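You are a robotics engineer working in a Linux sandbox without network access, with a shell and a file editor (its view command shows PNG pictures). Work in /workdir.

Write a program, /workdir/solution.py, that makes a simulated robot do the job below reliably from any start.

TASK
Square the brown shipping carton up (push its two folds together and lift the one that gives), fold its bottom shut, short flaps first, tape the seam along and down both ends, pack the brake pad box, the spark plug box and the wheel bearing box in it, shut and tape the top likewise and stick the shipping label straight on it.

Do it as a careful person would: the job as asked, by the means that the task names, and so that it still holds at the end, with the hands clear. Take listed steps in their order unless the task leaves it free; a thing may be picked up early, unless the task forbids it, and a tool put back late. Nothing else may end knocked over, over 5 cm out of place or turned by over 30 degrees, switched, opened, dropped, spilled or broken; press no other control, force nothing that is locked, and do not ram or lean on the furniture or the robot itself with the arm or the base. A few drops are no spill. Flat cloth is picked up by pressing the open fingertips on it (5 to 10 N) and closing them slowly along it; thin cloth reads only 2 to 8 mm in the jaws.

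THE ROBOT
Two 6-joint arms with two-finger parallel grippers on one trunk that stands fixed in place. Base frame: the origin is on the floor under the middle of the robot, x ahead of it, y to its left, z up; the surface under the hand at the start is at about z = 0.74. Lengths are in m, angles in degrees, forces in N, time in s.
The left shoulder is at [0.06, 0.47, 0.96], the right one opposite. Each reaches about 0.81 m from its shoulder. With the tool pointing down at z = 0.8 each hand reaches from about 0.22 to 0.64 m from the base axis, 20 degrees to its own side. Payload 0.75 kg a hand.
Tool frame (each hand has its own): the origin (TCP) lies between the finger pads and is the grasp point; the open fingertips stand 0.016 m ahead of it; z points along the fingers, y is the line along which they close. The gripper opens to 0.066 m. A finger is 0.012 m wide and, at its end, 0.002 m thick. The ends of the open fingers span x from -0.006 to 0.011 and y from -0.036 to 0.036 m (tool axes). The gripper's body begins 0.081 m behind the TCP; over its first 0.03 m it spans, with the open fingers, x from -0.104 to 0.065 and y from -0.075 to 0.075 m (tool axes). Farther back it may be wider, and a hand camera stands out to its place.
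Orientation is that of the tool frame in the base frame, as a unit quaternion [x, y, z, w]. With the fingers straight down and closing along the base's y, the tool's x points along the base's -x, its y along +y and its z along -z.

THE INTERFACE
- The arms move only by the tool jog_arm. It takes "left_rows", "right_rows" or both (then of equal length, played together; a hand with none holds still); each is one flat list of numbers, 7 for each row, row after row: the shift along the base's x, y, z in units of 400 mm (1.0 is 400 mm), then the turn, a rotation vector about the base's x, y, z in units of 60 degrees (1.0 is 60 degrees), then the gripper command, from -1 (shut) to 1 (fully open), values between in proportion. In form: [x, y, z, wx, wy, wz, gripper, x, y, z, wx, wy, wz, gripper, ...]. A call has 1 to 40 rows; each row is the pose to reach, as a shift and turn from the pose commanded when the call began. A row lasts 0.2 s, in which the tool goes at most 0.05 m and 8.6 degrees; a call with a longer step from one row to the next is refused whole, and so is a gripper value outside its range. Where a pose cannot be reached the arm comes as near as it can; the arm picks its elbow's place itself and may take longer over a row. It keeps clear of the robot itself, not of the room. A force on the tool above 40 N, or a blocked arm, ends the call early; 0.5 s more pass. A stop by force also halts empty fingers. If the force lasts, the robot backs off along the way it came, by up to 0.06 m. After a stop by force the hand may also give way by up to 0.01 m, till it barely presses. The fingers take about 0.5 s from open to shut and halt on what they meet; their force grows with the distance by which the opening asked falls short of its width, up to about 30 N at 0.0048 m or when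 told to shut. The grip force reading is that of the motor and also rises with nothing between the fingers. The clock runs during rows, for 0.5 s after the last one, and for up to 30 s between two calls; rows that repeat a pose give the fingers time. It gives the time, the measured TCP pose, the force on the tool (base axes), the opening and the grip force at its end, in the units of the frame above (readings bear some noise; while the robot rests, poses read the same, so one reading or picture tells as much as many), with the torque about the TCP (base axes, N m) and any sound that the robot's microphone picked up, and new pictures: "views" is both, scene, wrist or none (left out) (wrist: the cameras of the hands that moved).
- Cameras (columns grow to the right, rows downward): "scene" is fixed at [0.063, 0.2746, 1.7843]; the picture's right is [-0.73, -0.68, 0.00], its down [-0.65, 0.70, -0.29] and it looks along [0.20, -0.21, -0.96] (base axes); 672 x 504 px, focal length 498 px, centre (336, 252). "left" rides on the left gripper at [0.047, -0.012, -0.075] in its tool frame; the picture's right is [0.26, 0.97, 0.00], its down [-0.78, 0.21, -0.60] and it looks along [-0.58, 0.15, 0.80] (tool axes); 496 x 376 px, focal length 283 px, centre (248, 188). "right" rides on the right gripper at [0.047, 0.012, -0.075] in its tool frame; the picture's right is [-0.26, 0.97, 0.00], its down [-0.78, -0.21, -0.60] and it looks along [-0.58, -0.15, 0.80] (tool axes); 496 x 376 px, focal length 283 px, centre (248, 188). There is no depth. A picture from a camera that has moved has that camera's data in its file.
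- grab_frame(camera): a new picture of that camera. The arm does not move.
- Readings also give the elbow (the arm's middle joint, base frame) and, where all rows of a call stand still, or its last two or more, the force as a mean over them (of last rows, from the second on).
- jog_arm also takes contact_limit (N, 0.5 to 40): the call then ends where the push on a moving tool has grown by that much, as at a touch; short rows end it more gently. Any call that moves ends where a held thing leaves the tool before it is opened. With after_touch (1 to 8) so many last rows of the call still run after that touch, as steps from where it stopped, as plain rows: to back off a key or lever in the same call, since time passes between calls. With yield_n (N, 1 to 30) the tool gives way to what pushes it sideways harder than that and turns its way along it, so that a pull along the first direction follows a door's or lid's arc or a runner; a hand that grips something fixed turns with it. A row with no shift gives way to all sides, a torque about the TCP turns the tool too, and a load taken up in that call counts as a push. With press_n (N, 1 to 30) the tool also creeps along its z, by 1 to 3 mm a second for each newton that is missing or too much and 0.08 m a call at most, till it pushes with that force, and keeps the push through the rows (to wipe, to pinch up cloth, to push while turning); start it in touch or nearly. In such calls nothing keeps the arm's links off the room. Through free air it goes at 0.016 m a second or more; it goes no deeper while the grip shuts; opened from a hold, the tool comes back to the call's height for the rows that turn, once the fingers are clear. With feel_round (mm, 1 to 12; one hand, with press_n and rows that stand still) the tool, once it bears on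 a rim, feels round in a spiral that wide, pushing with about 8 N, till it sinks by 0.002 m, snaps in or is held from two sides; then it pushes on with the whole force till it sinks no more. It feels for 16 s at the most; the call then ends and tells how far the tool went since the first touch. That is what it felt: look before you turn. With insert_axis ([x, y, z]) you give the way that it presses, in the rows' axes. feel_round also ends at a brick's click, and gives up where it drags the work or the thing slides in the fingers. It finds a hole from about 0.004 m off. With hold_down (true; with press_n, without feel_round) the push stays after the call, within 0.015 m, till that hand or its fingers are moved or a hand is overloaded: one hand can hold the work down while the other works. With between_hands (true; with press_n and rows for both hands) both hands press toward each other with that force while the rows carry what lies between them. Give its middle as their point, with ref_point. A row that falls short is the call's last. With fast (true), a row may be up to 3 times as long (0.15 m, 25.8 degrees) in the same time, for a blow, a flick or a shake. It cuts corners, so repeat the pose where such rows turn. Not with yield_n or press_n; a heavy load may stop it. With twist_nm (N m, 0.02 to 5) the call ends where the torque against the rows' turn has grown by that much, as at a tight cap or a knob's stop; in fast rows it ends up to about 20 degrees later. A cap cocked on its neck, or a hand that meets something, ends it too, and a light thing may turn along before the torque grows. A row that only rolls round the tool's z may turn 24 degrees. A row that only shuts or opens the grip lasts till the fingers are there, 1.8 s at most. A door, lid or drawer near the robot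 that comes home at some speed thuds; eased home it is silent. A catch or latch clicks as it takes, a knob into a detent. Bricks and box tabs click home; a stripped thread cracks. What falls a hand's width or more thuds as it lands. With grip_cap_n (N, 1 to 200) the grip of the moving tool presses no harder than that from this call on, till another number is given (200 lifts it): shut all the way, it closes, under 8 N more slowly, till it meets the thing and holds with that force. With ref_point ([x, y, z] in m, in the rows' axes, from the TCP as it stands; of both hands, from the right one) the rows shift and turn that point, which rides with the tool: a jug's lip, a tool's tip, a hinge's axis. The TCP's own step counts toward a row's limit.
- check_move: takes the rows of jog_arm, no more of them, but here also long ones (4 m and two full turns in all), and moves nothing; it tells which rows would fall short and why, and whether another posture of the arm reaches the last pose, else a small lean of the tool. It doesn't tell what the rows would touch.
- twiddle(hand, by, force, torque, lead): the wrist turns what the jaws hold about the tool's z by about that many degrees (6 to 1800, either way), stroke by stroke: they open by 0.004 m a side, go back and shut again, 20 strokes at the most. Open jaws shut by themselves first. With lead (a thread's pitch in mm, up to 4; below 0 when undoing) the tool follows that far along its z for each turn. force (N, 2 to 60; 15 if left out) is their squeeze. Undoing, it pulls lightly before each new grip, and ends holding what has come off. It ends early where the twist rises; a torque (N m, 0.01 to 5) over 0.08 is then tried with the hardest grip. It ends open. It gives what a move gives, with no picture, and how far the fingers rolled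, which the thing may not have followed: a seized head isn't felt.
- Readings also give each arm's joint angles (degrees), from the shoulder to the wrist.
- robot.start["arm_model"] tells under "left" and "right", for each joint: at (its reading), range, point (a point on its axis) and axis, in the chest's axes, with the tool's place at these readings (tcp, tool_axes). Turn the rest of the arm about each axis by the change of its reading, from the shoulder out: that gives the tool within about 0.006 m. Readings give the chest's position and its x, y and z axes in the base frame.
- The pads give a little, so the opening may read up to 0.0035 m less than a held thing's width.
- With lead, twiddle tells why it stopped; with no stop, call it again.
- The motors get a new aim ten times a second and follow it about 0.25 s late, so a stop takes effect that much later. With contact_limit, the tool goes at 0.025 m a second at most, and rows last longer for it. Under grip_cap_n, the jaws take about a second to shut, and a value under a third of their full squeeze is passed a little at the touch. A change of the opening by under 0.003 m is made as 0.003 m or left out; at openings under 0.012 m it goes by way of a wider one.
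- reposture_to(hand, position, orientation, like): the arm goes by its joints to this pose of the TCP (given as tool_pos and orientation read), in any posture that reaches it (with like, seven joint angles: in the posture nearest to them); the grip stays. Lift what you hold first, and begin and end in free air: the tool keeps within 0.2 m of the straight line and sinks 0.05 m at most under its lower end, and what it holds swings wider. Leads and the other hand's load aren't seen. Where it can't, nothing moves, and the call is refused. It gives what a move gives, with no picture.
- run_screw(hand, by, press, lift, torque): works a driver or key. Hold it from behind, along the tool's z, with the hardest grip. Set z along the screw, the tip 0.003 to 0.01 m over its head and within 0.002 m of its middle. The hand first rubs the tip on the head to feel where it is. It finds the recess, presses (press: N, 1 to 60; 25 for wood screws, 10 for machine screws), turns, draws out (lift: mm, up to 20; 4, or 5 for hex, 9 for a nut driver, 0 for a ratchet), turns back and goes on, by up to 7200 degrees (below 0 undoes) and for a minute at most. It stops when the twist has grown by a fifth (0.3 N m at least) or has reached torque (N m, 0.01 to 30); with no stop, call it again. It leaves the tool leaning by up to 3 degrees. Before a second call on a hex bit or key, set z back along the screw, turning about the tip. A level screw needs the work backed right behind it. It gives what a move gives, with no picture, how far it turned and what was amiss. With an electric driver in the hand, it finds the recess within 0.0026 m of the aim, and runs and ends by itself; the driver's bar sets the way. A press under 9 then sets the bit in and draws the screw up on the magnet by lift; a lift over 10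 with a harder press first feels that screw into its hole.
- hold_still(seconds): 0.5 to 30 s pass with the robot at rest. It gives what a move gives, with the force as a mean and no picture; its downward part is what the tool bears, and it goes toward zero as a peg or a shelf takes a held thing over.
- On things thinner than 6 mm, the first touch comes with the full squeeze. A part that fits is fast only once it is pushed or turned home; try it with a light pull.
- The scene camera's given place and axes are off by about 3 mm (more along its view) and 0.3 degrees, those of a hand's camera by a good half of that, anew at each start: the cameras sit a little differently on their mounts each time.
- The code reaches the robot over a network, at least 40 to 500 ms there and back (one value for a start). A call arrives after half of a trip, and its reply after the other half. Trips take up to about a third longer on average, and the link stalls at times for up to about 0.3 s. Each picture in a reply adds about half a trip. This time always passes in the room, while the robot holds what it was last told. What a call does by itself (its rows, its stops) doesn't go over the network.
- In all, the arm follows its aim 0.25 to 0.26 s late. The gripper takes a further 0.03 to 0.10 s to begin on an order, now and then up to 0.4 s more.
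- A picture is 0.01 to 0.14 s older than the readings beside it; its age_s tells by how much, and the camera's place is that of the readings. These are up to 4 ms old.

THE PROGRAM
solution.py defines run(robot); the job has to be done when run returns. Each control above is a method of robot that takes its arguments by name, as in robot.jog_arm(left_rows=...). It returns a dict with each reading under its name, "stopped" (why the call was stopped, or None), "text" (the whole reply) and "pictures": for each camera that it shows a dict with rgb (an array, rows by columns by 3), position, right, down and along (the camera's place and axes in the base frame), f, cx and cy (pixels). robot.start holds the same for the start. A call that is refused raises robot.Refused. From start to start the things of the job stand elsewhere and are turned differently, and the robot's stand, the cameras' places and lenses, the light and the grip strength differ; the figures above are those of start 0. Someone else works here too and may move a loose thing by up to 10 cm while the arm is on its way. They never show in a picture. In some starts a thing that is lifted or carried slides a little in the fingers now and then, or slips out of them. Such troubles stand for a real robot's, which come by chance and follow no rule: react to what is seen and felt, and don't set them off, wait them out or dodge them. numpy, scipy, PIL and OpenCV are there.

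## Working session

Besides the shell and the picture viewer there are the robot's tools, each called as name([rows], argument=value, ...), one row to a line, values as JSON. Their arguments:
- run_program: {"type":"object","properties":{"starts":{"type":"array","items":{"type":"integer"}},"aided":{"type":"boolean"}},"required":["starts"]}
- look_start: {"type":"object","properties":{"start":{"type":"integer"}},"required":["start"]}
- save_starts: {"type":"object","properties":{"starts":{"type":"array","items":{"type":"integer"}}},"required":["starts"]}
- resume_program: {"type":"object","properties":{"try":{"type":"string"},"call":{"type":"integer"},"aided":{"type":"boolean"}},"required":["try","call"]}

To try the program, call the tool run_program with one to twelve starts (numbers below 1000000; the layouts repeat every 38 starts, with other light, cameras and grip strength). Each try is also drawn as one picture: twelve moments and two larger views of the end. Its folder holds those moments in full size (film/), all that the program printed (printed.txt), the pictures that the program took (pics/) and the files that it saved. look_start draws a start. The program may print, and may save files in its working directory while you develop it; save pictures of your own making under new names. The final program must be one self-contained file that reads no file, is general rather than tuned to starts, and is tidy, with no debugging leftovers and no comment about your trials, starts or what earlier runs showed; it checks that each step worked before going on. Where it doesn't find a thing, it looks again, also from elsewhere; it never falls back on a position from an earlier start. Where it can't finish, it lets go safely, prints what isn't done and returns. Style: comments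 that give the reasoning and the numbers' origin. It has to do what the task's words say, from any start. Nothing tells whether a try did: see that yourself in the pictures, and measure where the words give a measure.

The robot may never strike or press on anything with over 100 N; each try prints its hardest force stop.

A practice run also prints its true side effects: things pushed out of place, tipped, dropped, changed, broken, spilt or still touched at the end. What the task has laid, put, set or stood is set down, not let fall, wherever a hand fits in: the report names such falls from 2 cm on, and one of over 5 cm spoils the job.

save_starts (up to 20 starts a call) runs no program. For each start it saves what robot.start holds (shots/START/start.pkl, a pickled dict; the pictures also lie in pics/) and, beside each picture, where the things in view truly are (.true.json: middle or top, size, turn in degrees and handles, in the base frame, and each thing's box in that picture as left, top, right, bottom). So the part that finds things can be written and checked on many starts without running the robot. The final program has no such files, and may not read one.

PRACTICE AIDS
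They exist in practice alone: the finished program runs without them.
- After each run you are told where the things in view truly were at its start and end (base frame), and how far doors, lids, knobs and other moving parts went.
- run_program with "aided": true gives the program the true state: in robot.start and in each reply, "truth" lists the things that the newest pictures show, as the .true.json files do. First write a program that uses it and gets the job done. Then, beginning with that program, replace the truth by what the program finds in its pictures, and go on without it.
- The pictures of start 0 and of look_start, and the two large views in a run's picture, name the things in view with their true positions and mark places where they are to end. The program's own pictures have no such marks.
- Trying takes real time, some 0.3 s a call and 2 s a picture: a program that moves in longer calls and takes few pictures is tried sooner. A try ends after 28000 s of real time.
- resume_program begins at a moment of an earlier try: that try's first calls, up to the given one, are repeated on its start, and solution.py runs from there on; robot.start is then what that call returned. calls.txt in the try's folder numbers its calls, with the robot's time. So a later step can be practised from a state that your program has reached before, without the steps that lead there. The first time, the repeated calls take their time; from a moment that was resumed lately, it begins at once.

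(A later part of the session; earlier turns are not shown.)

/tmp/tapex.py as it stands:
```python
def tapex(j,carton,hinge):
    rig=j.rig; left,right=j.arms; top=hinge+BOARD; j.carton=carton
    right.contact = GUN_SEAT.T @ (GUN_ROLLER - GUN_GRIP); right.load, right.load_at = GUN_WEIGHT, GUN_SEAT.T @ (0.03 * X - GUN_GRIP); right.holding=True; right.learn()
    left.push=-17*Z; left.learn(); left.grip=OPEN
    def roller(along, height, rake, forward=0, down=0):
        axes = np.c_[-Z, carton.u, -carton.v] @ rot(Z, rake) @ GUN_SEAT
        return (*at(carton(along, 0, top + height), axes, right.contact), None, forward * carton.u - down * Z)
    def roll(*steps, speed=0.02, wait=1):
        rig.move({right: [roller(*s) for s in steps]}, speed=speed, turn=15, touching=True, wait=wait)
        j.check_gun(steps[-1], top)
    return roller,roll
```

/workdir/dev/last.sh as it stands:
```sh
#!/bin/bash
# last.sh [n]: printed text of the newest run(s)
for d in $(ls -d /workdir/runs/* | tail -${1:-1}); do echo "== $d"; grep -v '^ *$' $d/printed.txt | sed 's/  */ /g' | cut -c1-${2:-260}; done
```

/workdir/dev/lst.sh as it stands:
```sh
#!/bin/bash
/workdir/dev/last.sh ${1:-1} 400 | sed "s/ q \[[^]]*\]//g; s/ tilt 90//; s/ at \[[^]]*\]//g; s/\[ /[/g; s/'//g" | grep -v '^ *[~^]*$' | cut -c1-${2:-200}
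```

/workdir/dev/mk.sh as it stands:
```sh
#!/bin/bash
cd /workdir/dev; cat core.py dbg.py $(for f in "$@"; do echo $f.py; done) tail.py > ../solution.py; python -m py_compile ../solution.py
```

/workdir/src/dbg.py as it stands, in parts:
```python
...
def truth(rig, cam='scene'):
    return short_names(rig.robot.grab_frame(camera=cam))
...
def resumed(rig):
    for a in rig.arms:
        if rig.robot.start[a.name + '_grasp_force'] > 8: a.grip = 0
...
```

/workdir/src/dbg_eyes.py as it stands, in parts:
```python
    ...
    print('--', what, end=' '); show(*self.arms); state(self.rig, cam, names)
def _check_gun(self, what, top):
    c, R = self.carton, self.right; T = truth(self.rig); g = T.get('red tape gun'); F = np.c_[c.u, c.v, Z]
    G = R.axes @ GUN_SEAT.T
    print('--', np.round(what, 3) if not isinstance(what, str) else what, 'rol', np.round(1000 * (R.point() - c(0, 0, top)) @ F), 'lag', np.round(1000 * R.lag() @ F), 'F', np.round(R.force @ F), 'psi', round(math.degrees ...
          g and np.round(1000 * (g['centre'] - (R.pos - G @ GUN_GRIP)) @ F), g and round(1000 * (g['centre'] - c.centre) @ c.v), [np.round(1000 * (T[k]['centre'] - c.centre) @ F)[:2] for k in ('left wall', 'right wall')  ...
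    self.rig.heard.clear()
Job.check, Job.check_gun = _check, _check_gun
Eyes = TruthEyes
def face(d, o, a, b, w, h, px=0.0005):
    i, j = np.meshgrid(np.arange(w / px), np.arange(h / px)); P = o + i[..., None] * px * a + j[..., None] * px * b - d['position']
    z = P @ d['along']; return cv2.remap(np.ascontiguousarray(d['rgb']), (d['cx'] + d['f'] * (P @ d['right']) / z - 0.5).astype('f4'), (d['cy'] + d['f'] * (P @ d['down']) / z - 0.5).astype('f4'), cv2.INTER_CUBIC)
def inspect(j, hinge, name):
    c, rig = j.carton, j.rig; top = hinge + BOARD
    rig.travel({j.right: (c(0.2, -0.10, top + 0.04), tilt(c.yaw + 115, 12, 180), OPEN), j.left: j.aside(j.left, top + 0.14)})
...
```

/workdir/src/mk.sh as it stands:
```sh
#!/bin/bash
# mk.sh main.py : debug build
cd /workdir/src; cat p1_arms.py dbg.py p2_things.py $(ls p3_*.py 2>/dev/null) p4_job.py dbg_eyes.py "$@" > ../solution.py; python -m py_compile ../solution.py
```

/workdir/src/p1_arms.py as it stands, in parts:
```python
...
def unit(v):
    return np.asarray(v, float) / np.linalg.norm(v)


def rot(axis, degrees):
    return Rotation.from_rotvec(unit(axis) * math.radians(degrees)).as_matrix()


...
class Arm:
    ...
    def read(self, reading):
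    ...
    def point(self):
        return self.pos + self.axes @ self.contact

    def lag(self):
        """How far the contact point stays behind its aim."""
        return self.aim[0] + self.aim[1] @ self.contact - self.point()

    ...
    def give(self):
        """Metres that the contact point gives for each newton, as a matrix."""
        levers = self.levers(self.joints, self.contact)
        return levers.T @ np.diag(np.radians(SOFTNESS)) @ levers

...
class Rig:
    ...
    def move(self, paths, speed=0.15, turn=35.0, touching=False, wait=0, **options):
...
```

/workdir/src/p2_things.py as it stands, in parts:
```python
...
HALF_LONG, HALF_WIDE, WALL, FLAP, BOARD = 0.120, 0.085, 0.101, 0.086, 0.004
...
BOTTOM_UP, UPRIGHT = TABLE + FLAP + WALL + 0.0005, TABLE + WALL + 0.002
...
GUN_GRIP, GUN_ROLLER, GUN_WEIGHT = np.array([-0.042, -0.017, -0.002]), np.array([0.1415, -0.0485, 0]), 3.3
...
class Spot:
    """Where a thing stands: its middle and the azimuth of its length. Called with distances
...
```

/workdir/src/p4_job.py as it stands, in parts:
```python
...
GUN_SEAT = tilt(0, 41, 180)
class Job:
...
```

View /tmp/m.png

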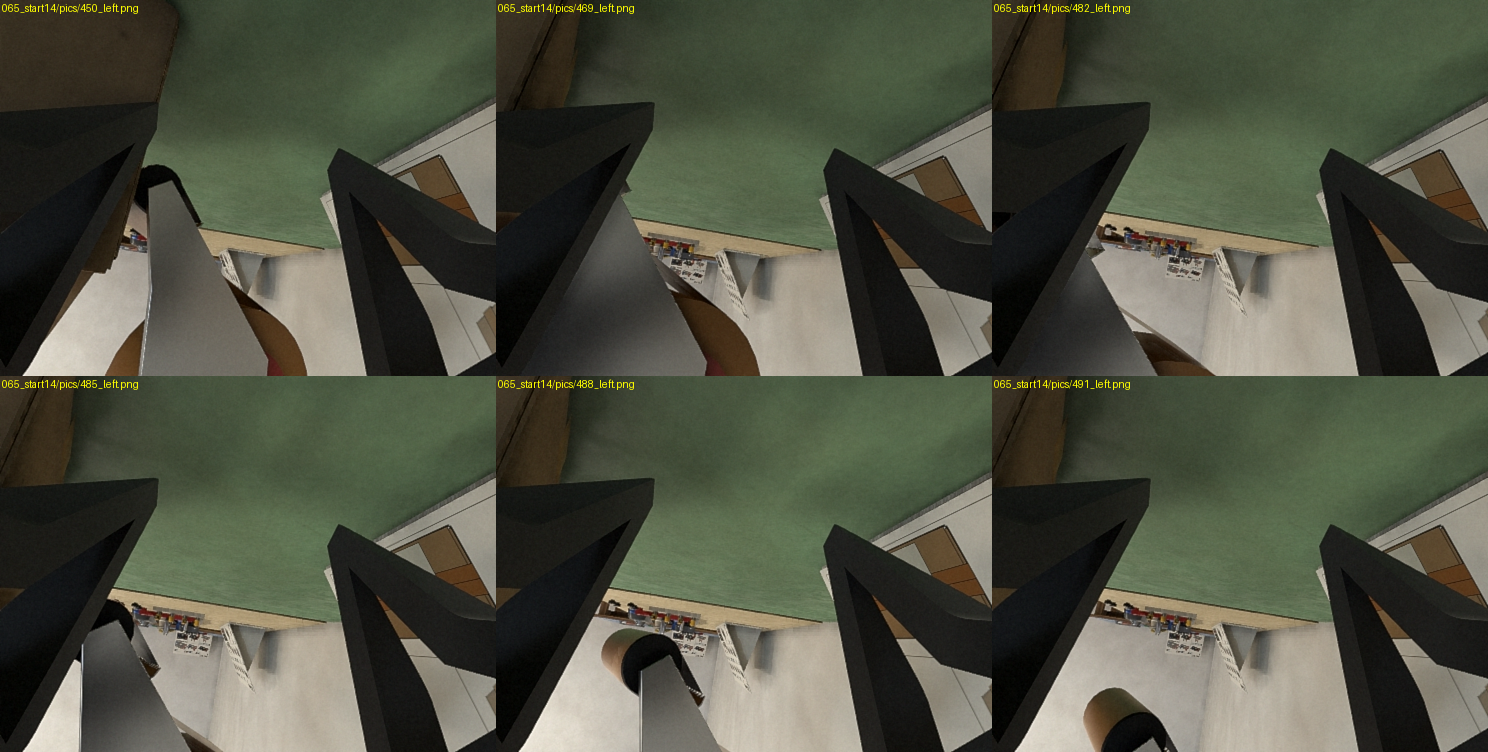

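```bash
cd /workdir; python - <<'E'
p='/workdir/src/dbg_eyes.py'; s=open(p).read()
a=s.index("def _check_gun"); b=s.index("Job.check,")
s=s[:a]+'''def _check_gun(self, what, top):
    c, R = self.carton, self.right; T = truth(self.rig); g = T.get('red tape gun'); F = np.c_[c.u, c.v, Z]
    G = R.axes @ GUN_SEAT.T; I = lambda x: ' '.join('%d' % round(v) for v in x); true = ''
    mid = [np.array(T[k]['centre']) + 0.122 * c.u * np.sign((c.centre - T[k]['centre']) @ c.u) for k in ('left wall', 'right wall') if k in T]
    if mid: self.mid = mid[0] * [1, 1, 0]
    mid = getattr(self, 'mid', c.centre)
    if g:
        d = unit(np.array(g['centre']) - g['handles'][0]); z = unit(G[:, 2] - d * (G[:, 2] @ d)); Gt = np.c_[d, np.cross(z, d), z] @ rot(Z, -10.3)
        true = 'TRUE %s psi %.0f' % (I(1000 * (g['centre'] + Gt @ GUN_ROLLER - mid - top * Z) @ F), math.degrees(math.atan2(Gt[:, 0] @ c.u, -Gt[2, 0])))
    print('--', what if isinstance(what, str) else I(np.array(what) * [1000, 1000, 1, 1, 1][:len(what)]), '| rol', I(1000 * (R.point() - c(0, 0, top)) @ F), '| lag', I(1000 * R.lag() @ F), '| F', I(R.force @ F), '| psi', round(math.degrees(math.atan2(G[:, 0] @ c.u, -G[2, 0]))),
          true, '| box', I(1000 * (mid - c.centre) @ F[:, :2]), 'w%.1f' % (1000 * R.width), ''.join(h[0] for h in self.rig.heard))
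    self.rig.heard.clear()
'''+s[b:]
open(p,'w').write(s)
E
cat > /tmp/main.py <<'E'
@guarded
def run(robot):
    j=Job(robot); rig=j.rig; resumed(rig); L,R=j.arms
    c=Spot((0.366,0),-25); roller,roll=tapex(j,c,UPRIGHT); top=UPRIGHT+BOARD
    print(np.round(1000*np.c_[c.u,c.v,Z].T@R.give()@np.c_[c.u,c.v,Z],1))
    for Fm in (6,9,12):
        rig.move({R:roller(0.19,-0.06,0)}); rig.move({R:roller(0.16,-0.055,0)},speed=0.05); j.check_gun('free',top)
        for s,F in ((0.146,0),(0.136,0),(0.136,-Fm/2),(0.136,-Fm)): roll((s,-0.05,0,F))
        roll((0.136,-0.03,0,-Fm),speed=0.03); roll((0.136,-0.01,0,-Fm),speed=0.03)
        roll((0.136,-0.01,0,0)); roll((0.16,-0.01,0,0)); roll((0.2,-0.01,0,0),speed=0.05)
E
src/mk.sh /tmp/tapex.py /tmp/main.py
```

```text
(no output)
```

resume_program(try="062_start14", call=383, aided=true)

```text
start 14: the program ran to its end; ended at 760 s after 63 calls; force stops 0; side effects: sp carton back top is still touched; sp carton front top is still touched; sp gun is still touched; picture: runs/066_start14/film.png
truly, at the start (base frame, m): brown shipping carton middle [0.408, 0.105, 0.742], turned -90.0 degrees; brake pad box middle [0.298, 0.289, 0.755], turned -132.0 degrees; brown shipping carton inside top [0.363, 0.105, 0.828], turned -90.0 degrees; spark plug box middle [0.37, 0.435, 0.752], turned 118.0 degrees; wheel bearing box middle [0.273, -0.29, 0.752], turned -84.0 degrees; shipping label middle [0.493, 0.355, 0.815], turned -90.0 degrees; brown shipping carton back bottom flap middle [0.314, -0.065, 0.752], turned to 0.0 degrees (shut 90.0, open 0.0); label feeder middle [0.519, 0.355, 0.777], turned -90.0 degrees; brown shipping carton back wall middle [0.408, -0.065, 0.752], turned to 178.0 degrees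 (shut 90.0, open 0.0); brown shipping carton front bottom flap middle [0.314, 0.105, 0.742], turned to 0.0 degrees (shut 90.0, open 0.0); brown shipping carton left bottom flap middle [0.318, 0.14, 0.749], turned to 0.0 degrees (shut 90.0, open 0.0); brown shipping carton left wall middle [0.408, 0.14, 0.749], turned to 2.0 degrees (shut 90.0, open 0.0); brown shipping carton back top flap middle [0.502, -0.065, 0.752], turned to 0.0 degrees (shut 90.0, open 0.0); brown shipping carton front top flap middle [0.502, 0.105, 0.742], turned to 0.0 degrees (shut 90.0, open 0.0); brown shipping carton left top flap middle [0.498, 0.14, 0.749], turned to 0.0 degrees (shut 90.0, open 0.0); red tape gun middle [0.432, -0.331, 0.769], turned 10.0 degrees
truly, at the end (base frame, m): brown shipping carton middle [0.334, -0.084, 0.792], turned 154.0 degrees; shipping label middle [0.493, 0.355, 0.815], turned -90.0 degrees; brown shipping carton right top flap middle [0.298, 0.031, 0.836], turned to 93.8 degrees (shut 90.0, open 0.0); brown shipping carton back top flap middle [0.385, 0.037, 0.843], turned to 90.4 degrees (shut 90.0, open 0.0); brown shipping carton front top flap middle [0.353, -0.045, 0.843], turned to 90.4 degrees (shut 90.0, open 0.0); red tape gun middle [0.593, -0.104, 0.981], turned 44.0 degrees; brown shipping carton right wall middle [0.259, 0.048, 0.792], turned to 87.8 degrees (shut 90.0, open 0.0); brown shipping carton back wall middle [0.403, 0.076, 0.792], turned to 92.2 degrees (shut 90.0, open 0.0); brown shipping carton left top flap middle [0.439, -0.039, 0.836], turned to 94.3 degrees (shut 90.0, open 0.0); brown shipping carton left wall middle [0.479, -0.056, 0.792], turned to 87.8 degrees (shut 90.0, open 0.0); leaflet middle [0.762, 0.02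, 0.873], turned -90.0 degrees; label feeder middle [0.519, 0.355, 0.777], turned -90.0 degrees
truly, parts that move: brown shipping carton back bottom flap turns from 90 (shut) to 0 (open) degrees: 0 at the start, 0 to 0 on the way, 0 at the end; brown shipping carton back wall turns from 90 (shut) to 0 (open) degrees: 178 at the start, 92.2 to 178 on the way, 92.2 at the end; brown shipping carton front bottom flap turns from 90 (shut) to 0 (open) degrees: 0 at the start, 0 to 0 on the way, 0 at the end; brown shipping carton left bottom flap turns from 90 (shut) to 0 (open) degrees: 0 at the start, 0 to 0 on the way, 0 at the end; brown shipping carton left wall turns from 90 (shut) to 0 (open) degrees: 2 at the start, 2 to 87.8 on the way, 87.8 at the end; brown shipping carton back top flap turns from 90 (shut) to 0 (open) degrees: 0 at the start, 0 to 90.4 on the way, 90.4 at the end; brown shipping carton front top flap turns from 90 (shut) to 0 (open) degrees: 0 at the start, 0 to 90.4 on the way, 90.4 at the end; brown shipping carton left top flap turns from 90 (shut) to 0 (open) degrees: 0 at the start, 0 to 94.3 on the way, 94.3 at the end
```

```bash
cd /workdir; dev/lst.sh 1 200
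```

```text
== /workdir/runs/066_start14
[[6.4 -1.8 0.4]
 [-1.8 2.1 1.4]
 [0.4 1.4 2.9]]
-- free | rol 154 1 -63 | lag 0 0 0 | F 7 9 -6 | psi -1 TRUE 143 13 -59 psi -2 | box 4 -3 w21.8 
-- 146 -50 0 0 | rol 148 -1 -50 | lag -2 1 0 | F 7 9 -5 | psi 0 TRUE 137 11 -47 psi -1 | box 4 -3 w21.8 
-- 136 -50 0 0 | rol 148 -3 -49 | lag -12 3 -1 | F 7 8 -5 | psi 1 TRUE 138 9 -45 psi -0 | box 4 -3 w21.8 
-- 136 -50 0 -3 | rol 143 -1 -50 | lag -7 1 0 | F 8 7 -5 | psi 1 TRUE 139 10 -47 psi 2 | box 4 -3 w21.8 
-- 136 -50 0 -6 | rol 131 1 -49 | lag 5 -1 -1 | F 9 6 -5 | psi 0 TRUE 137 13 -49 psi 5 | box 4 -3 w22.4 r
-- 136 -30 0 -6 | rol 126 2 -32 | lag 10 -2 2 | F 5 2 -8 | psi -1 TRUE 138 15 -33 psi 6 | box 4 -3 w22.9 r
-- 136 -10 0 -6 | rol 126 2 -12 | lag 10 -2 2 | F 6 1 -9 | psi -1 TRUE 138 16 -13 psi 6 | box 4 -3 w22.9 r
-- 136 -10 0 0 | rol 140 -2 -9 | lag -4 2 -1 | F 2 3 -6 | psi 0 TRUE 138 11 -9 psi 2 | box 4 -3 w22.0 
-- 160 -10 0 0 | rol 162 0 -1 | lag -2 0 -9 | F -6 -7 -6 | psi 0 TRUE 157 13 -1 psi 1 | box 4 -3 w21.8 
-- 200 -10 0 0 | rol 204 -1 -1 | lag -4 1 -9 | F -7 -8 -5 | psi 1 TRUE 198 13 -1 psi 1 | box 4 -3 w21.8 
-- free | rol 159 -4 -64 | lag 0 0 0 | F 6 8 -6 | psi -1 TRUE 153 10 -64 psi -0 | box 4 -3 w21.8 s
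-- 146 -50 0 0 | rol 146 0 -50 | lag 0 0 0 | F 7 9 -5 | psi 0 TRUE 140 14 -50 psi 1 | box 4 -3 w21.8 
-- 136 -50 0 0 | rol 145 -1 -49 | lag -9 1 -1 | F 6 8 -5 | psi 0 TRUE 137 12 -48 psi 1 | box 4 -3 w21.8 
-- 136 -50 0 -4 | rol 139 1 -50 | lag -3 -1 0 | F 11 9 -5 | psi 1 TRUE 136 15 -50 psi 2 | box 4 -3 w22.0 r
-- 136 -50 0 -9 | rol 123 4 -50 | lag 13 -4 0 | F 12 8 -5 | psi -1 TRUE 137 18 -53 psi 7 | box 4 -3 w23.5 
-- 136 -30 0 -9 | rol 122 5 -32 | lag 14 -5 2 | F 8 2 -9 | psi -1 TRUE 136 18 -35 psi 6 | box 4 -3 w23.5 
-- 136 -10 0 -9 | rol 121 6 -11 | lag 15 -6 1 | F 8 1 -9 | psi -1 TRUE 138 19 -15 psi 7 | box 4 -3 w23.8 
-- 136 -10 0 0 | rol 140 0 -9 | lag -4 0 -1 | F 1 1 -8 | psi 0 TRUE 138 12 -12 psi 2 | box 4 -3 w21.8 
-- 160 -10 0 0 | rol 163 1 -1 | lag -3 -1 -9 | F -5 -8 -6 | psi 1 TRUE 159 15 -4 psi 1 | box 4 -3 w21.8 
-- 200 -10 0 0 | rol 203 0 -1 | lag -3 0 -9 | F -7 -7 -5 | psi 0 TRUE 197 15 -3 psi 1 | box 4 -3 w21.8 
-- free | rol 158 -1 -65 | lag 0 0 0 | F 5 9 -5 | psi -1 TRUE 151 13 -67 psi -0 | box 4 -3 w21.8 s
-- 146 -50 0 0 | rol 147 -2 -51 | lag -1 2 1 | F 6 8 -6 | psi 0 TRUE 141 12 -54 psi 0 | box 4 -3 w21.8 
-- 136 -50 0 0 | rol 145 -4 -50 | lag -9 4 0 | F 6 8 -4 | psi 0 TRUE 138 12 -52 psi 1 | box 4 -3 w21.8 
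-- 136 -50 0 -6 | rol 133 0 -50 | lag 3 0 0 | F 10 7 -4 | psi 0 TRUE 136 16 -53 psi 4 | box 4 -3 w22.4 r
-- 136 -50 0 -12 | rol 118 5 -50 | lag 18 -5 0 | F 15 8 -5 | psi -1 TRUE 137 18 -56 psi 8 | box 4 -3 w24.4 sr
-- 136 -30 0 -12 | rol 112 6 -33 | lag 24 -6 3 | F 9 2 -9 | psi -2 TRUE 139 17 -39 psi 9 | box 4 -3 w25.3 sr
-- 136 -10 0 -12 | rol 110 6 -13 | lag 26 -6 3 | F 9 2 -9 | psi -2 TRUE 138 15 -21 psi 10 | box 4 -3 w25.3 r
-- 136 -10 0 0 | rol 141 -3 -9 | lag -5 3 -1 | F 3 4 -8 | psi 0 TRUE 138 10 -16 psi 2 | box 4 -3 w21.8 
-- 160 -10 0 0 | rol 164 -2 -1 | lag -4 2 -9 | F -6 -7 -5 | psi 1 TRUE 160 10 -9 psi 1 | box 4 -3 w21.8 
-- 200 -10 0 0 | rol 205 -3 -1 | lag -5 3 -9 | F -6 -7 -6 | psi 0 TRUE 201 10 -9 psi 1 | box 4 -3 w21.8 
```

```bash
cd /workdir; ls; ls src dev
```

```text
__pycache__
dev
pics
runs
shots
solution.py
src
start0
dev:
core.py
dbg.py
dbg_geo.py
e1.py
e10.py
e11.py
e12.py
e13.py
e13_plough.py
e14.py
e15.py
e16.py
e17.py
e18.py
e19.py
e2.py
e20.py
e21.py
e22.py
e23.py
e24.py
e25.py
e26.py
e27.py
e3.py
e4.py
e5.py
e6.py
e7.py
e8.py
e9.py
face.py
k1.py
k2.py
kin.py
last.sh
layouts.py
lib0.py
lst.sh
mk.sh
mock.py
mont.py
probe.pkl
reach.py
tail.py
tapelib.py
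vis.py

src:
dbg.py
dbg_eyes.py
mk.sh
p1_arms.py
p2_things.py
p4_job.py
```

```bash
cd /workdir; cat src/p1_arms.py
```

```text
import math
import re
from collections import namedtuple

import cv2
import numpy as np
from scipy import ndimage, optimize
from scipy.spatial.transform import Rotation

X, Y, Z = np.eye(3)
TABLE = 0.74
OPEN = 0.066


class Trouble(Exception):
    """A step did not go as it should."""


class Halted(Trouble):
    """The robot ended a move early."""


# ------------------------------------------------------------------ geometry

def unit(v):
    return np.asarray(v, float) / np.linalg.norm(v)


def rot(axis, degrees):
    return Rotation.from_rotvec(unit(axis) * math.radians(degrees)).as_matrix()


def sin(degrees):
    return math.sin(math.radians(degrees))


def cos(degrees):
    return math.cos(math.radians(degrees))


def heading(degrees):
    return np.array([cos(degrees), sin(degrees), 0.0])


def azimuth(v):
    return math.degrees(math.atan2(v[1], v[0]))


def wrap(degrees, period=360.0):
    return (degrees + period / 2) % period - period / 2


def turn_between(a, b):
    """Rotation vector, in degrees, that takes orientation a to b."""
    return np.degrees(Rotation.from_matrix(b @ a.T).as_rotvec())


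def turned(axes, by):
    return Rotation.from_rotvec(np.radians(by)).as_matrix() @ axes


DOWN = np.diag([-1.0, 1.0, -1.0])
TIP = np.array([0.0, 0.0, 0.0155])      # the ends of the shut fingers, in the tool frame


def tilt(toward, lean, roll=0.0):
    """Fingers leaning off straight down so that they point toward an azimuth.
    Roll 0: jaws side by side, camera underneath; +-90: one jaw over the other."""
    return rot(Z, toward) @ rot(Y, -lean) @ DOWN @ rot(Z, roll)


def at(point, axes, offset=TIP):
    """The tool pose that puts a point of the tool at a place."""
    return np.asarray(point, float) - axes @ offset, axes


def jaw(axes, toward, back=0.0, opening=OPEN):
    """The tool-frame place of the end of that open finger which lies toward a direction;
    with back, of a point that far up its outer face, which slopes by 24 degrees."""
    return np.array([0, (opening / 2 + 0.445 * back) * np.sign(axes[:, 1] @ toward), TIP[2] - back])


# ------------------------------------------------------------------ the arms

# Link lengths and joint ranges as robot.start["arm_model"] gives them.
UPPER, FORE, HAND, ELBOW_OFFSET = 0.3059, 0.300, 0.1998, 11.31
JOINT_RANGE = np.array([[-175, 175], [-104, 70], [2, 178], [-175, 175], [-105, 126], [-175, 175]])
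# How far each joint stays behind its command by friction (degrees) and how far it gives
# (degrees per N m). These and the weights in Arm.sag are fitted to the joints' readings.
FRICTION = np.array([0.27, 0.50, 0.42, 0.11, 0.11, 0.28])
SOFTNESS = np.array([0.82, 0.30, 0.30, 0.75, 0.30, 2.0])


def joint_room(q):
    return np.minimum(q - JOINT_RANGE[:, 0], JOINT_RANGE[:, 1] - q).min()


class Arm:
    """One arm's readings, and a model of it that tells which command brings the tool to a pose
    with a given push. The joints are so soft (up to 6 mm for each newton) that a push is best
    made by adding the joints' give to the command."""

    def __init__(self, name, reading):
        self.name = name
        self.side = 1 if name == 'left' else -1
        self.shoulder = np.array([0.06, 0.47 * self.side, 0.96])
        self.read(reading)
        self.grip = self.width
        self.slack = np.zeros(6)
        self.push = np.zeros(3)         # the force that the tool is to exert,
        self.contact = TIP              # at this point of the tool
        self.load, self.load_at = 0.0, np.zeros(3)
        self.holding = False
        self.learn()

    def read(self, reading):
        self.pos = np.array(reading[self.name + '_tool_pos'], float)
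        self.axes = Rotation.from_quat(reading[self.name + '_orientation']).as_matrix()
        self.force = np.array(reading[self.name + '_wrist_force'], float)
        self.width = reading[self.name + '_width']
        q = np.delete(reading[self.name + '_joint angles'], 2).astype(float)
        q[[0, 3, 5]] *= -self.side      # the left arm counts its rolling joints the other way
        self.joints = self.inverse(self.pos, self.axes, q)

    def point(self):
        return self.pos + self.axes @ self.contact

    def lag(self):
        """How far the contact point stays behind its aim."""
        return self.aim[0] + self.aim[1] @ self.contact - self.point()

    def forward(self, q):
        waist = rot(Z, q[0])
        fore = waist @ rot(Y, q[1] + q[2])
        axes = fore @ rot(Z, q[3]) @ rot(Y, q[4]) @ rot(Z, q[5])
        elbow = self.shoulder + UPPER * (waist @ rot(Y, q[1] + ELBOW_OFFSET))[:, 2]
        return elbow + FORE * fore[:, 2] + HAND * axes[:, 2], axes

    def inverse(self, pos, axes, near=None):
        w = pos - HAND * axes[:, 2] - self.shoulder
        d = min(np.linalg.norm(w), UPPER + FORE - 1e-6)
        waist = azimuth(w)
        pitch = math.degrees(math.atan2(math.hypot(w[0], w[1]), w[2]))
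        upper = pitch - math.degrees(math.acos((UPPER ** 2 + d * d - FORE ** 2) / (2 * UPPER * d)))
        fore = pitch + math.degrees(math.acos((FORE ** 2 + d * d - UPPER ** 2) / (2 * FORE * d)))
        m = (rot(Z, waist) @ rot(Y, fore)).T @ axes
        wrist = np.degrees([math.atan2(m[1, 2], m[0, 2]), math.acos(np.clip(m[2, 2], -1, 1)),
                            math.atan2(m[2, 1], -m[2, 0])])
        if near is not None:            # the wrist reaches each orientation in two ways
            both = [near[3:] + wrap(c - near[3:]) for c in (wrist, wrist * [1, -1, 1] + [180, 0, 180])]
            wrist = min(both, key=lambda c: np.abs(c - near[3:]).sum())
        return np.r_[waist, upper - ELBOW_OFFSET, fore - upper + ELBOW_OFFSET, wrist]

    def posture(self, poses):
        """The joint angles for the first of these poses from which the arm can follow them all,
        and the room in degrees that is left to the joints' ends on the way."""
        q = self.inverse(*poses[0][:2])
        choices = []
        for first in (q, np.r_[q[:3], wrap(q[3:] * [1, -1, 1] + [180, 0, 180])]):
            now, room = first, np.inf
            for pose in poses:
                now = self.inverse(*pose[:2], now)
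                room = min(room, joint_room(now))
            choices.append((first, room))
        return min(choices, key=lambda c: abs(c[0][3]) + 50 * max(0, 8 - c[1]))

    def sag(self, q):
        """Degrees to add to each joint to make up for the arm's weight."""
        upper, fore, roll, bend = q[1] + ELBOW_OFFSET, q[1] + q[2], q[3], q[4]
        elbow, wrist = UPPER * sin(upper), FORE * sin(fore)
        hand = HAND * (sin(fore) * cos(bend) + cos(fore) * cos(roll) * sin(bend))
        return np.array([0, -2.9 * elbow - 1.8 * wrist - 1.3 * hand, -1.8 * wrist - 1.0 * hand,
                         2.5 * HAND * sin(fore) * sin(roll) * sin(bend),
                         -1.6 * HAND * (cos(fore) * sin(bend) + sin(fore) * cos(roll) * cos(bend)), 0])

    def levers(self, q, offset):
        """Metres that a point of the tool moves for a radian of each joint."""
        places = np.array([pos + axes @ offset for pos, axes in map(self.forward, q + 0.01 * np.eye(7, 6, -1))])
        return (places[1:] - places[0]) / math.radians(0.01)

    def give(self):
        """Metres that the contact point gives for each newton, as a matrix."""
        levers = self.levers(self.joints, self.contact)
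        return levers.T @ np.diag(np.radians(SOFTNESS)) @ levers

    def lead(self, q, slack, push):
        """The command under which the joints come to rest at q."""
        q = q + self.sag(q) + slack
        if push.any():
            q = q + SOFTNESS * (self.levers(q, self.contact) @ push)
        if self.load:
            q = q + SOFTNESS * self.levers(q, self.load_at)[:, 2] * self.load
        return self.forward(q)

    def steps(self, path):
        """Commands for a dense path of (pos, axes, opening, push)."""
        before, slack, out = self.inverse(*self.aim, self.joints), self.slack, []
        for pos, axes, grip, push in path:
            q = np.clip(self.inverse(pos, axes, before), JOINT_RANGE[:, 0] + 1, JOINT_RANGE[:, 1] - 1)
            if np.abs(q - self.inverse(pos, axes, before)).max() > 1: CLIPS.append((self.name, np.round(self.inverse(pos, axes, before))))  # DEBUG
            slack = np.clip(slack + 15 * (q - before), -FRICTION, FRICTION)
            before = q
            out.append((*self.lead(q, slack, push), grip, push, slack, (pos, axes)))
        return out

    def way_to(self, pos, q):
        """Poses that take the tool to a place in a straight line while the wrist's joints turn
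        evenly to those of q. Unlike an even turn of the tool, this can pass a straight wrist."""
        start = now = self.inverse(*self.aim, self.joints)
        count = math.ceil(max(np.abs(q - start).sum() / 9, np.linalg.norm(pos - self.aim[0]) / 0.04, 1))
        poses = []
        for f in np.arange(1, count + 1) / count:
            even = start + f * (q - start)
            now = even.copy()
            for _ in range(4):
                miss = self.aim[0] + f * (pos - self.aim[0]) - self.forward(now)[0]
                levers = self.levers(now, np.zeros(3))[:3]
                now[:3] += np.degrees(np.linalg.solve(levers @ levers.T + 0.002 * np.eye(3), levers @ miss))
                now = np.clip(now, np.minimum(even, JOINT_RANGE[:, 0] + 20), np.maximum(even, JOINT_RANGE[:, 1] - 20))
            poses.append(self.forward(now))
        return poses

    def learn(self):
        """In free air, whatever is left between aim and reading is an error in the estimate of
        the robot's command, from which all rows count."""
        self.command = self.lead(self.joints, self.slack, self.push)
        self.aim = (self.pos, self.axes)

    def rebase(self):
        """After a stop the robot takes the measured pose as its command."""
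        self.command = self.aim = (self.pos, self.axes)
        self.push = np.zeros(3)
        self.slack = np.clip(-self.sag(self.joints), -FRICTION, FRICTION)


class Rig:
    """Moves both arms along waypoints (pos, axes, opening, push); None keeps a value."""

    def __init__(self, robot):
        self.robot = robot
        self.left, self.right = self.arms = Arm('left', robot.start), Arm('right', robot.start)
        self.heard = []
        self.time = robot.start['time_s']  # DEBUG

    def note(self, reading):
        for arm in self.arms:
            arm.read(reading)
        self.heard += re.findall(r'\w+', ' '.join(re.findall(r'heard: (.*)', reading['text'])))
        self.time = reading['time_s']  # DEBUG
        remark(reading)  # DEBUG

    def move(self, paths, speed=0.15, turn=35.0, touching=False, wait=0, **options):
        paths = {a: [w] if isinstance(w, tuple) else list(w) for a, w in paths.items()}
        dense = {a: [] for a in paths}
        now = {a: (*a.aim, a.grip, a.push) for a in paths}
        for i in range(max(map(len, paths.values()))):
            goal = {a: tuple(old if new is None else np.asarray(new, float)
                             for old, new in zip(now[a], (*w[min(i, len(w) - 1)], None, None, None)))
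                    for a, w in paths.items()}
            turns = {a: turn_between(now[a][1], goal[a][1]) for a in paths}
            seconds = max(max(np.linalg.norm(goal[a][0] - now[a][0]) / speed, np.linalg.norm(turns[a]) / turn,
                              np.linalg.norm(goal[a][3] - now[a][3]) / 15) for a in paths)
            count = max(1, math.ceil(seconds / 0.2 - 1e-6))
            for a in paths:
                for f in np.arange(1, count + 1) / count:
                    pos, grip, push = (now[a][k] + f * (goal[a][k] - now[a][k]) for k in (0, 2, 3))
                    dense[a].append((pos, turned(now[a][1], f * turns[a]), grip, push))
            now = goal
        self.play({a: a.steps(dense[a] + dense[a][-1:] * wait) for a in paths}, options)
        if not touching:
            for a in paths:
                a.learn()

    def play(self, wanted, options):
        clips()  # DEBUG
        steps, last = {a: [] for a in wanted}, {a: a.command for a in wanted}
        for row in zip(*wanted.values()):       # a row may be 0.05 m and 8.6 degrees long
            row = dict(zip(wanted, row))
            turns = {a: turn_between(last[a][1], row[a][1]) for a in row}
            count = max(math.ceil(max(np.linalg.norm(row[a][0] - last[a][0]) / 0.049,
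                                      np.linalg.norm(turns[a]) / 8.5, 0.1)) for a in row)
            for a in row:
                steps[a] += [(last[a][0] + f * (row[a][0] - last[a][0]), turned(last[a][1], f * turns[a]), *row[a][2:])
                             for f in np.arange(1, count + 1) / count]
            last = row
        total, first = len(next(iter(steps.values()))), 0
        while first < total:
            end = first + 1                     # a call takes 40 rows, and turns of under 180 degrees
            while end < min(total, first + 40) and all(
                    np.linalg.norm(turn_between(a.command[1], steps[a][end][1])) < 170 for a in steps):
                end += 1
            rows = {a.name + '_rows': [float(x) for pos, axes, grip, *_ in steps[a][first:end]
                                       for x in (*(pos - a.command[0]) / 0.4, *turn_between(a.command[1], axes) / 60,
                                                 np.clip(2 * grip / OPEN - 1, -1, 1))] for a in steps}
            reading = self.robot.jog_arm(**rows, **options)
            self.note(reading)
            for a in steps:
                pos, axes, a.grip, a.push, a.slack, a.aim = steps[a][end - 1]
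                a.command = (pos, axes)
            if reading['stopped']:
                for a in steps:
                    a.rebase()
                why = str(reading['stopped'])
                if 'left the tool' in why and not any(a.holding and a.name + ' hand' in why for a in steps):
                    row = first + int(re.search(r'row (\d+)', why).group(1)) - 1    # nothing was meant to be held
                    return self.play({a: steps[a][min(row, total - 1):] for a in steps}, options)
                raise Halted(why)
            if 'out of reach' in reading['text']:
                for a in steps:
                    a.push = np.zeros(3)
                    a.learn()
                raise Halted(re.search(r'.*out of reach.*', reading['text']).group())
            first = end

    def travel(self, goals):
        """Go through free air to the first of each arm's poses, in a posture that suits them all."""
        goals = {a: [g] if isinstance(g, tuple) else g for a, g in goals.items()}
        postures = {a: a.posture(g)[0] for a, g in goals.items()}
        self.move({a: [(*pose, *g[0][2:3]) for pose in a.way_to(g[0][0], postures[a])] for a, g in goals.items()},
                  speed=0.25, turn=42)
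        for a, q in postures.items():
            if abs(q[4]) > 15 and abs(a.joints[3] - q[3]) > 90:     # the wrist went round the other way
                print('REPOSTURE', a.name, np.round(a.joints), np.round(q))  # DEBUG
                self.note(self.robot.reposture_to(
                    hand=a.name, position=a.command[0].tolist(), orientation=Rotation.from_matrix(a.command[1]).as_quat().tolist(),
                    like=np.insert(q * [-a.side, 1, 1, -a.side, 1, -a.side], 2, 0).tolist()))
                a.learn()

    def place(self, paths, within=0.0012, **options):
        """Move through free air, and correct until the readings are on the last waypoint."""
        self.move(paths, **options)
        goals = {a: (w if isinstance(w, tuple) else w[-1])[:2] for a, w in paths.items()}
        for _ in range(3):
            off = {a: g for a, g in goals.items() if np.linalg.norm(g[0] - a.pos) > within}
            if off:
                self.move(off)

    def grip(self, arm, opening, newtons=200):
        self.move({arm: (None, None, opening)}, touching=True, wait=6 if newtons < 200 else 4, grip_cap_n=newtons)

    def wait(self, seconds):
        self.note(self.robot.hold_still(seconds=seconds))

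    def look(self, camera='scene'):
        return self.robot.grab_frame(camera=camera)['pictures'][camera]
```

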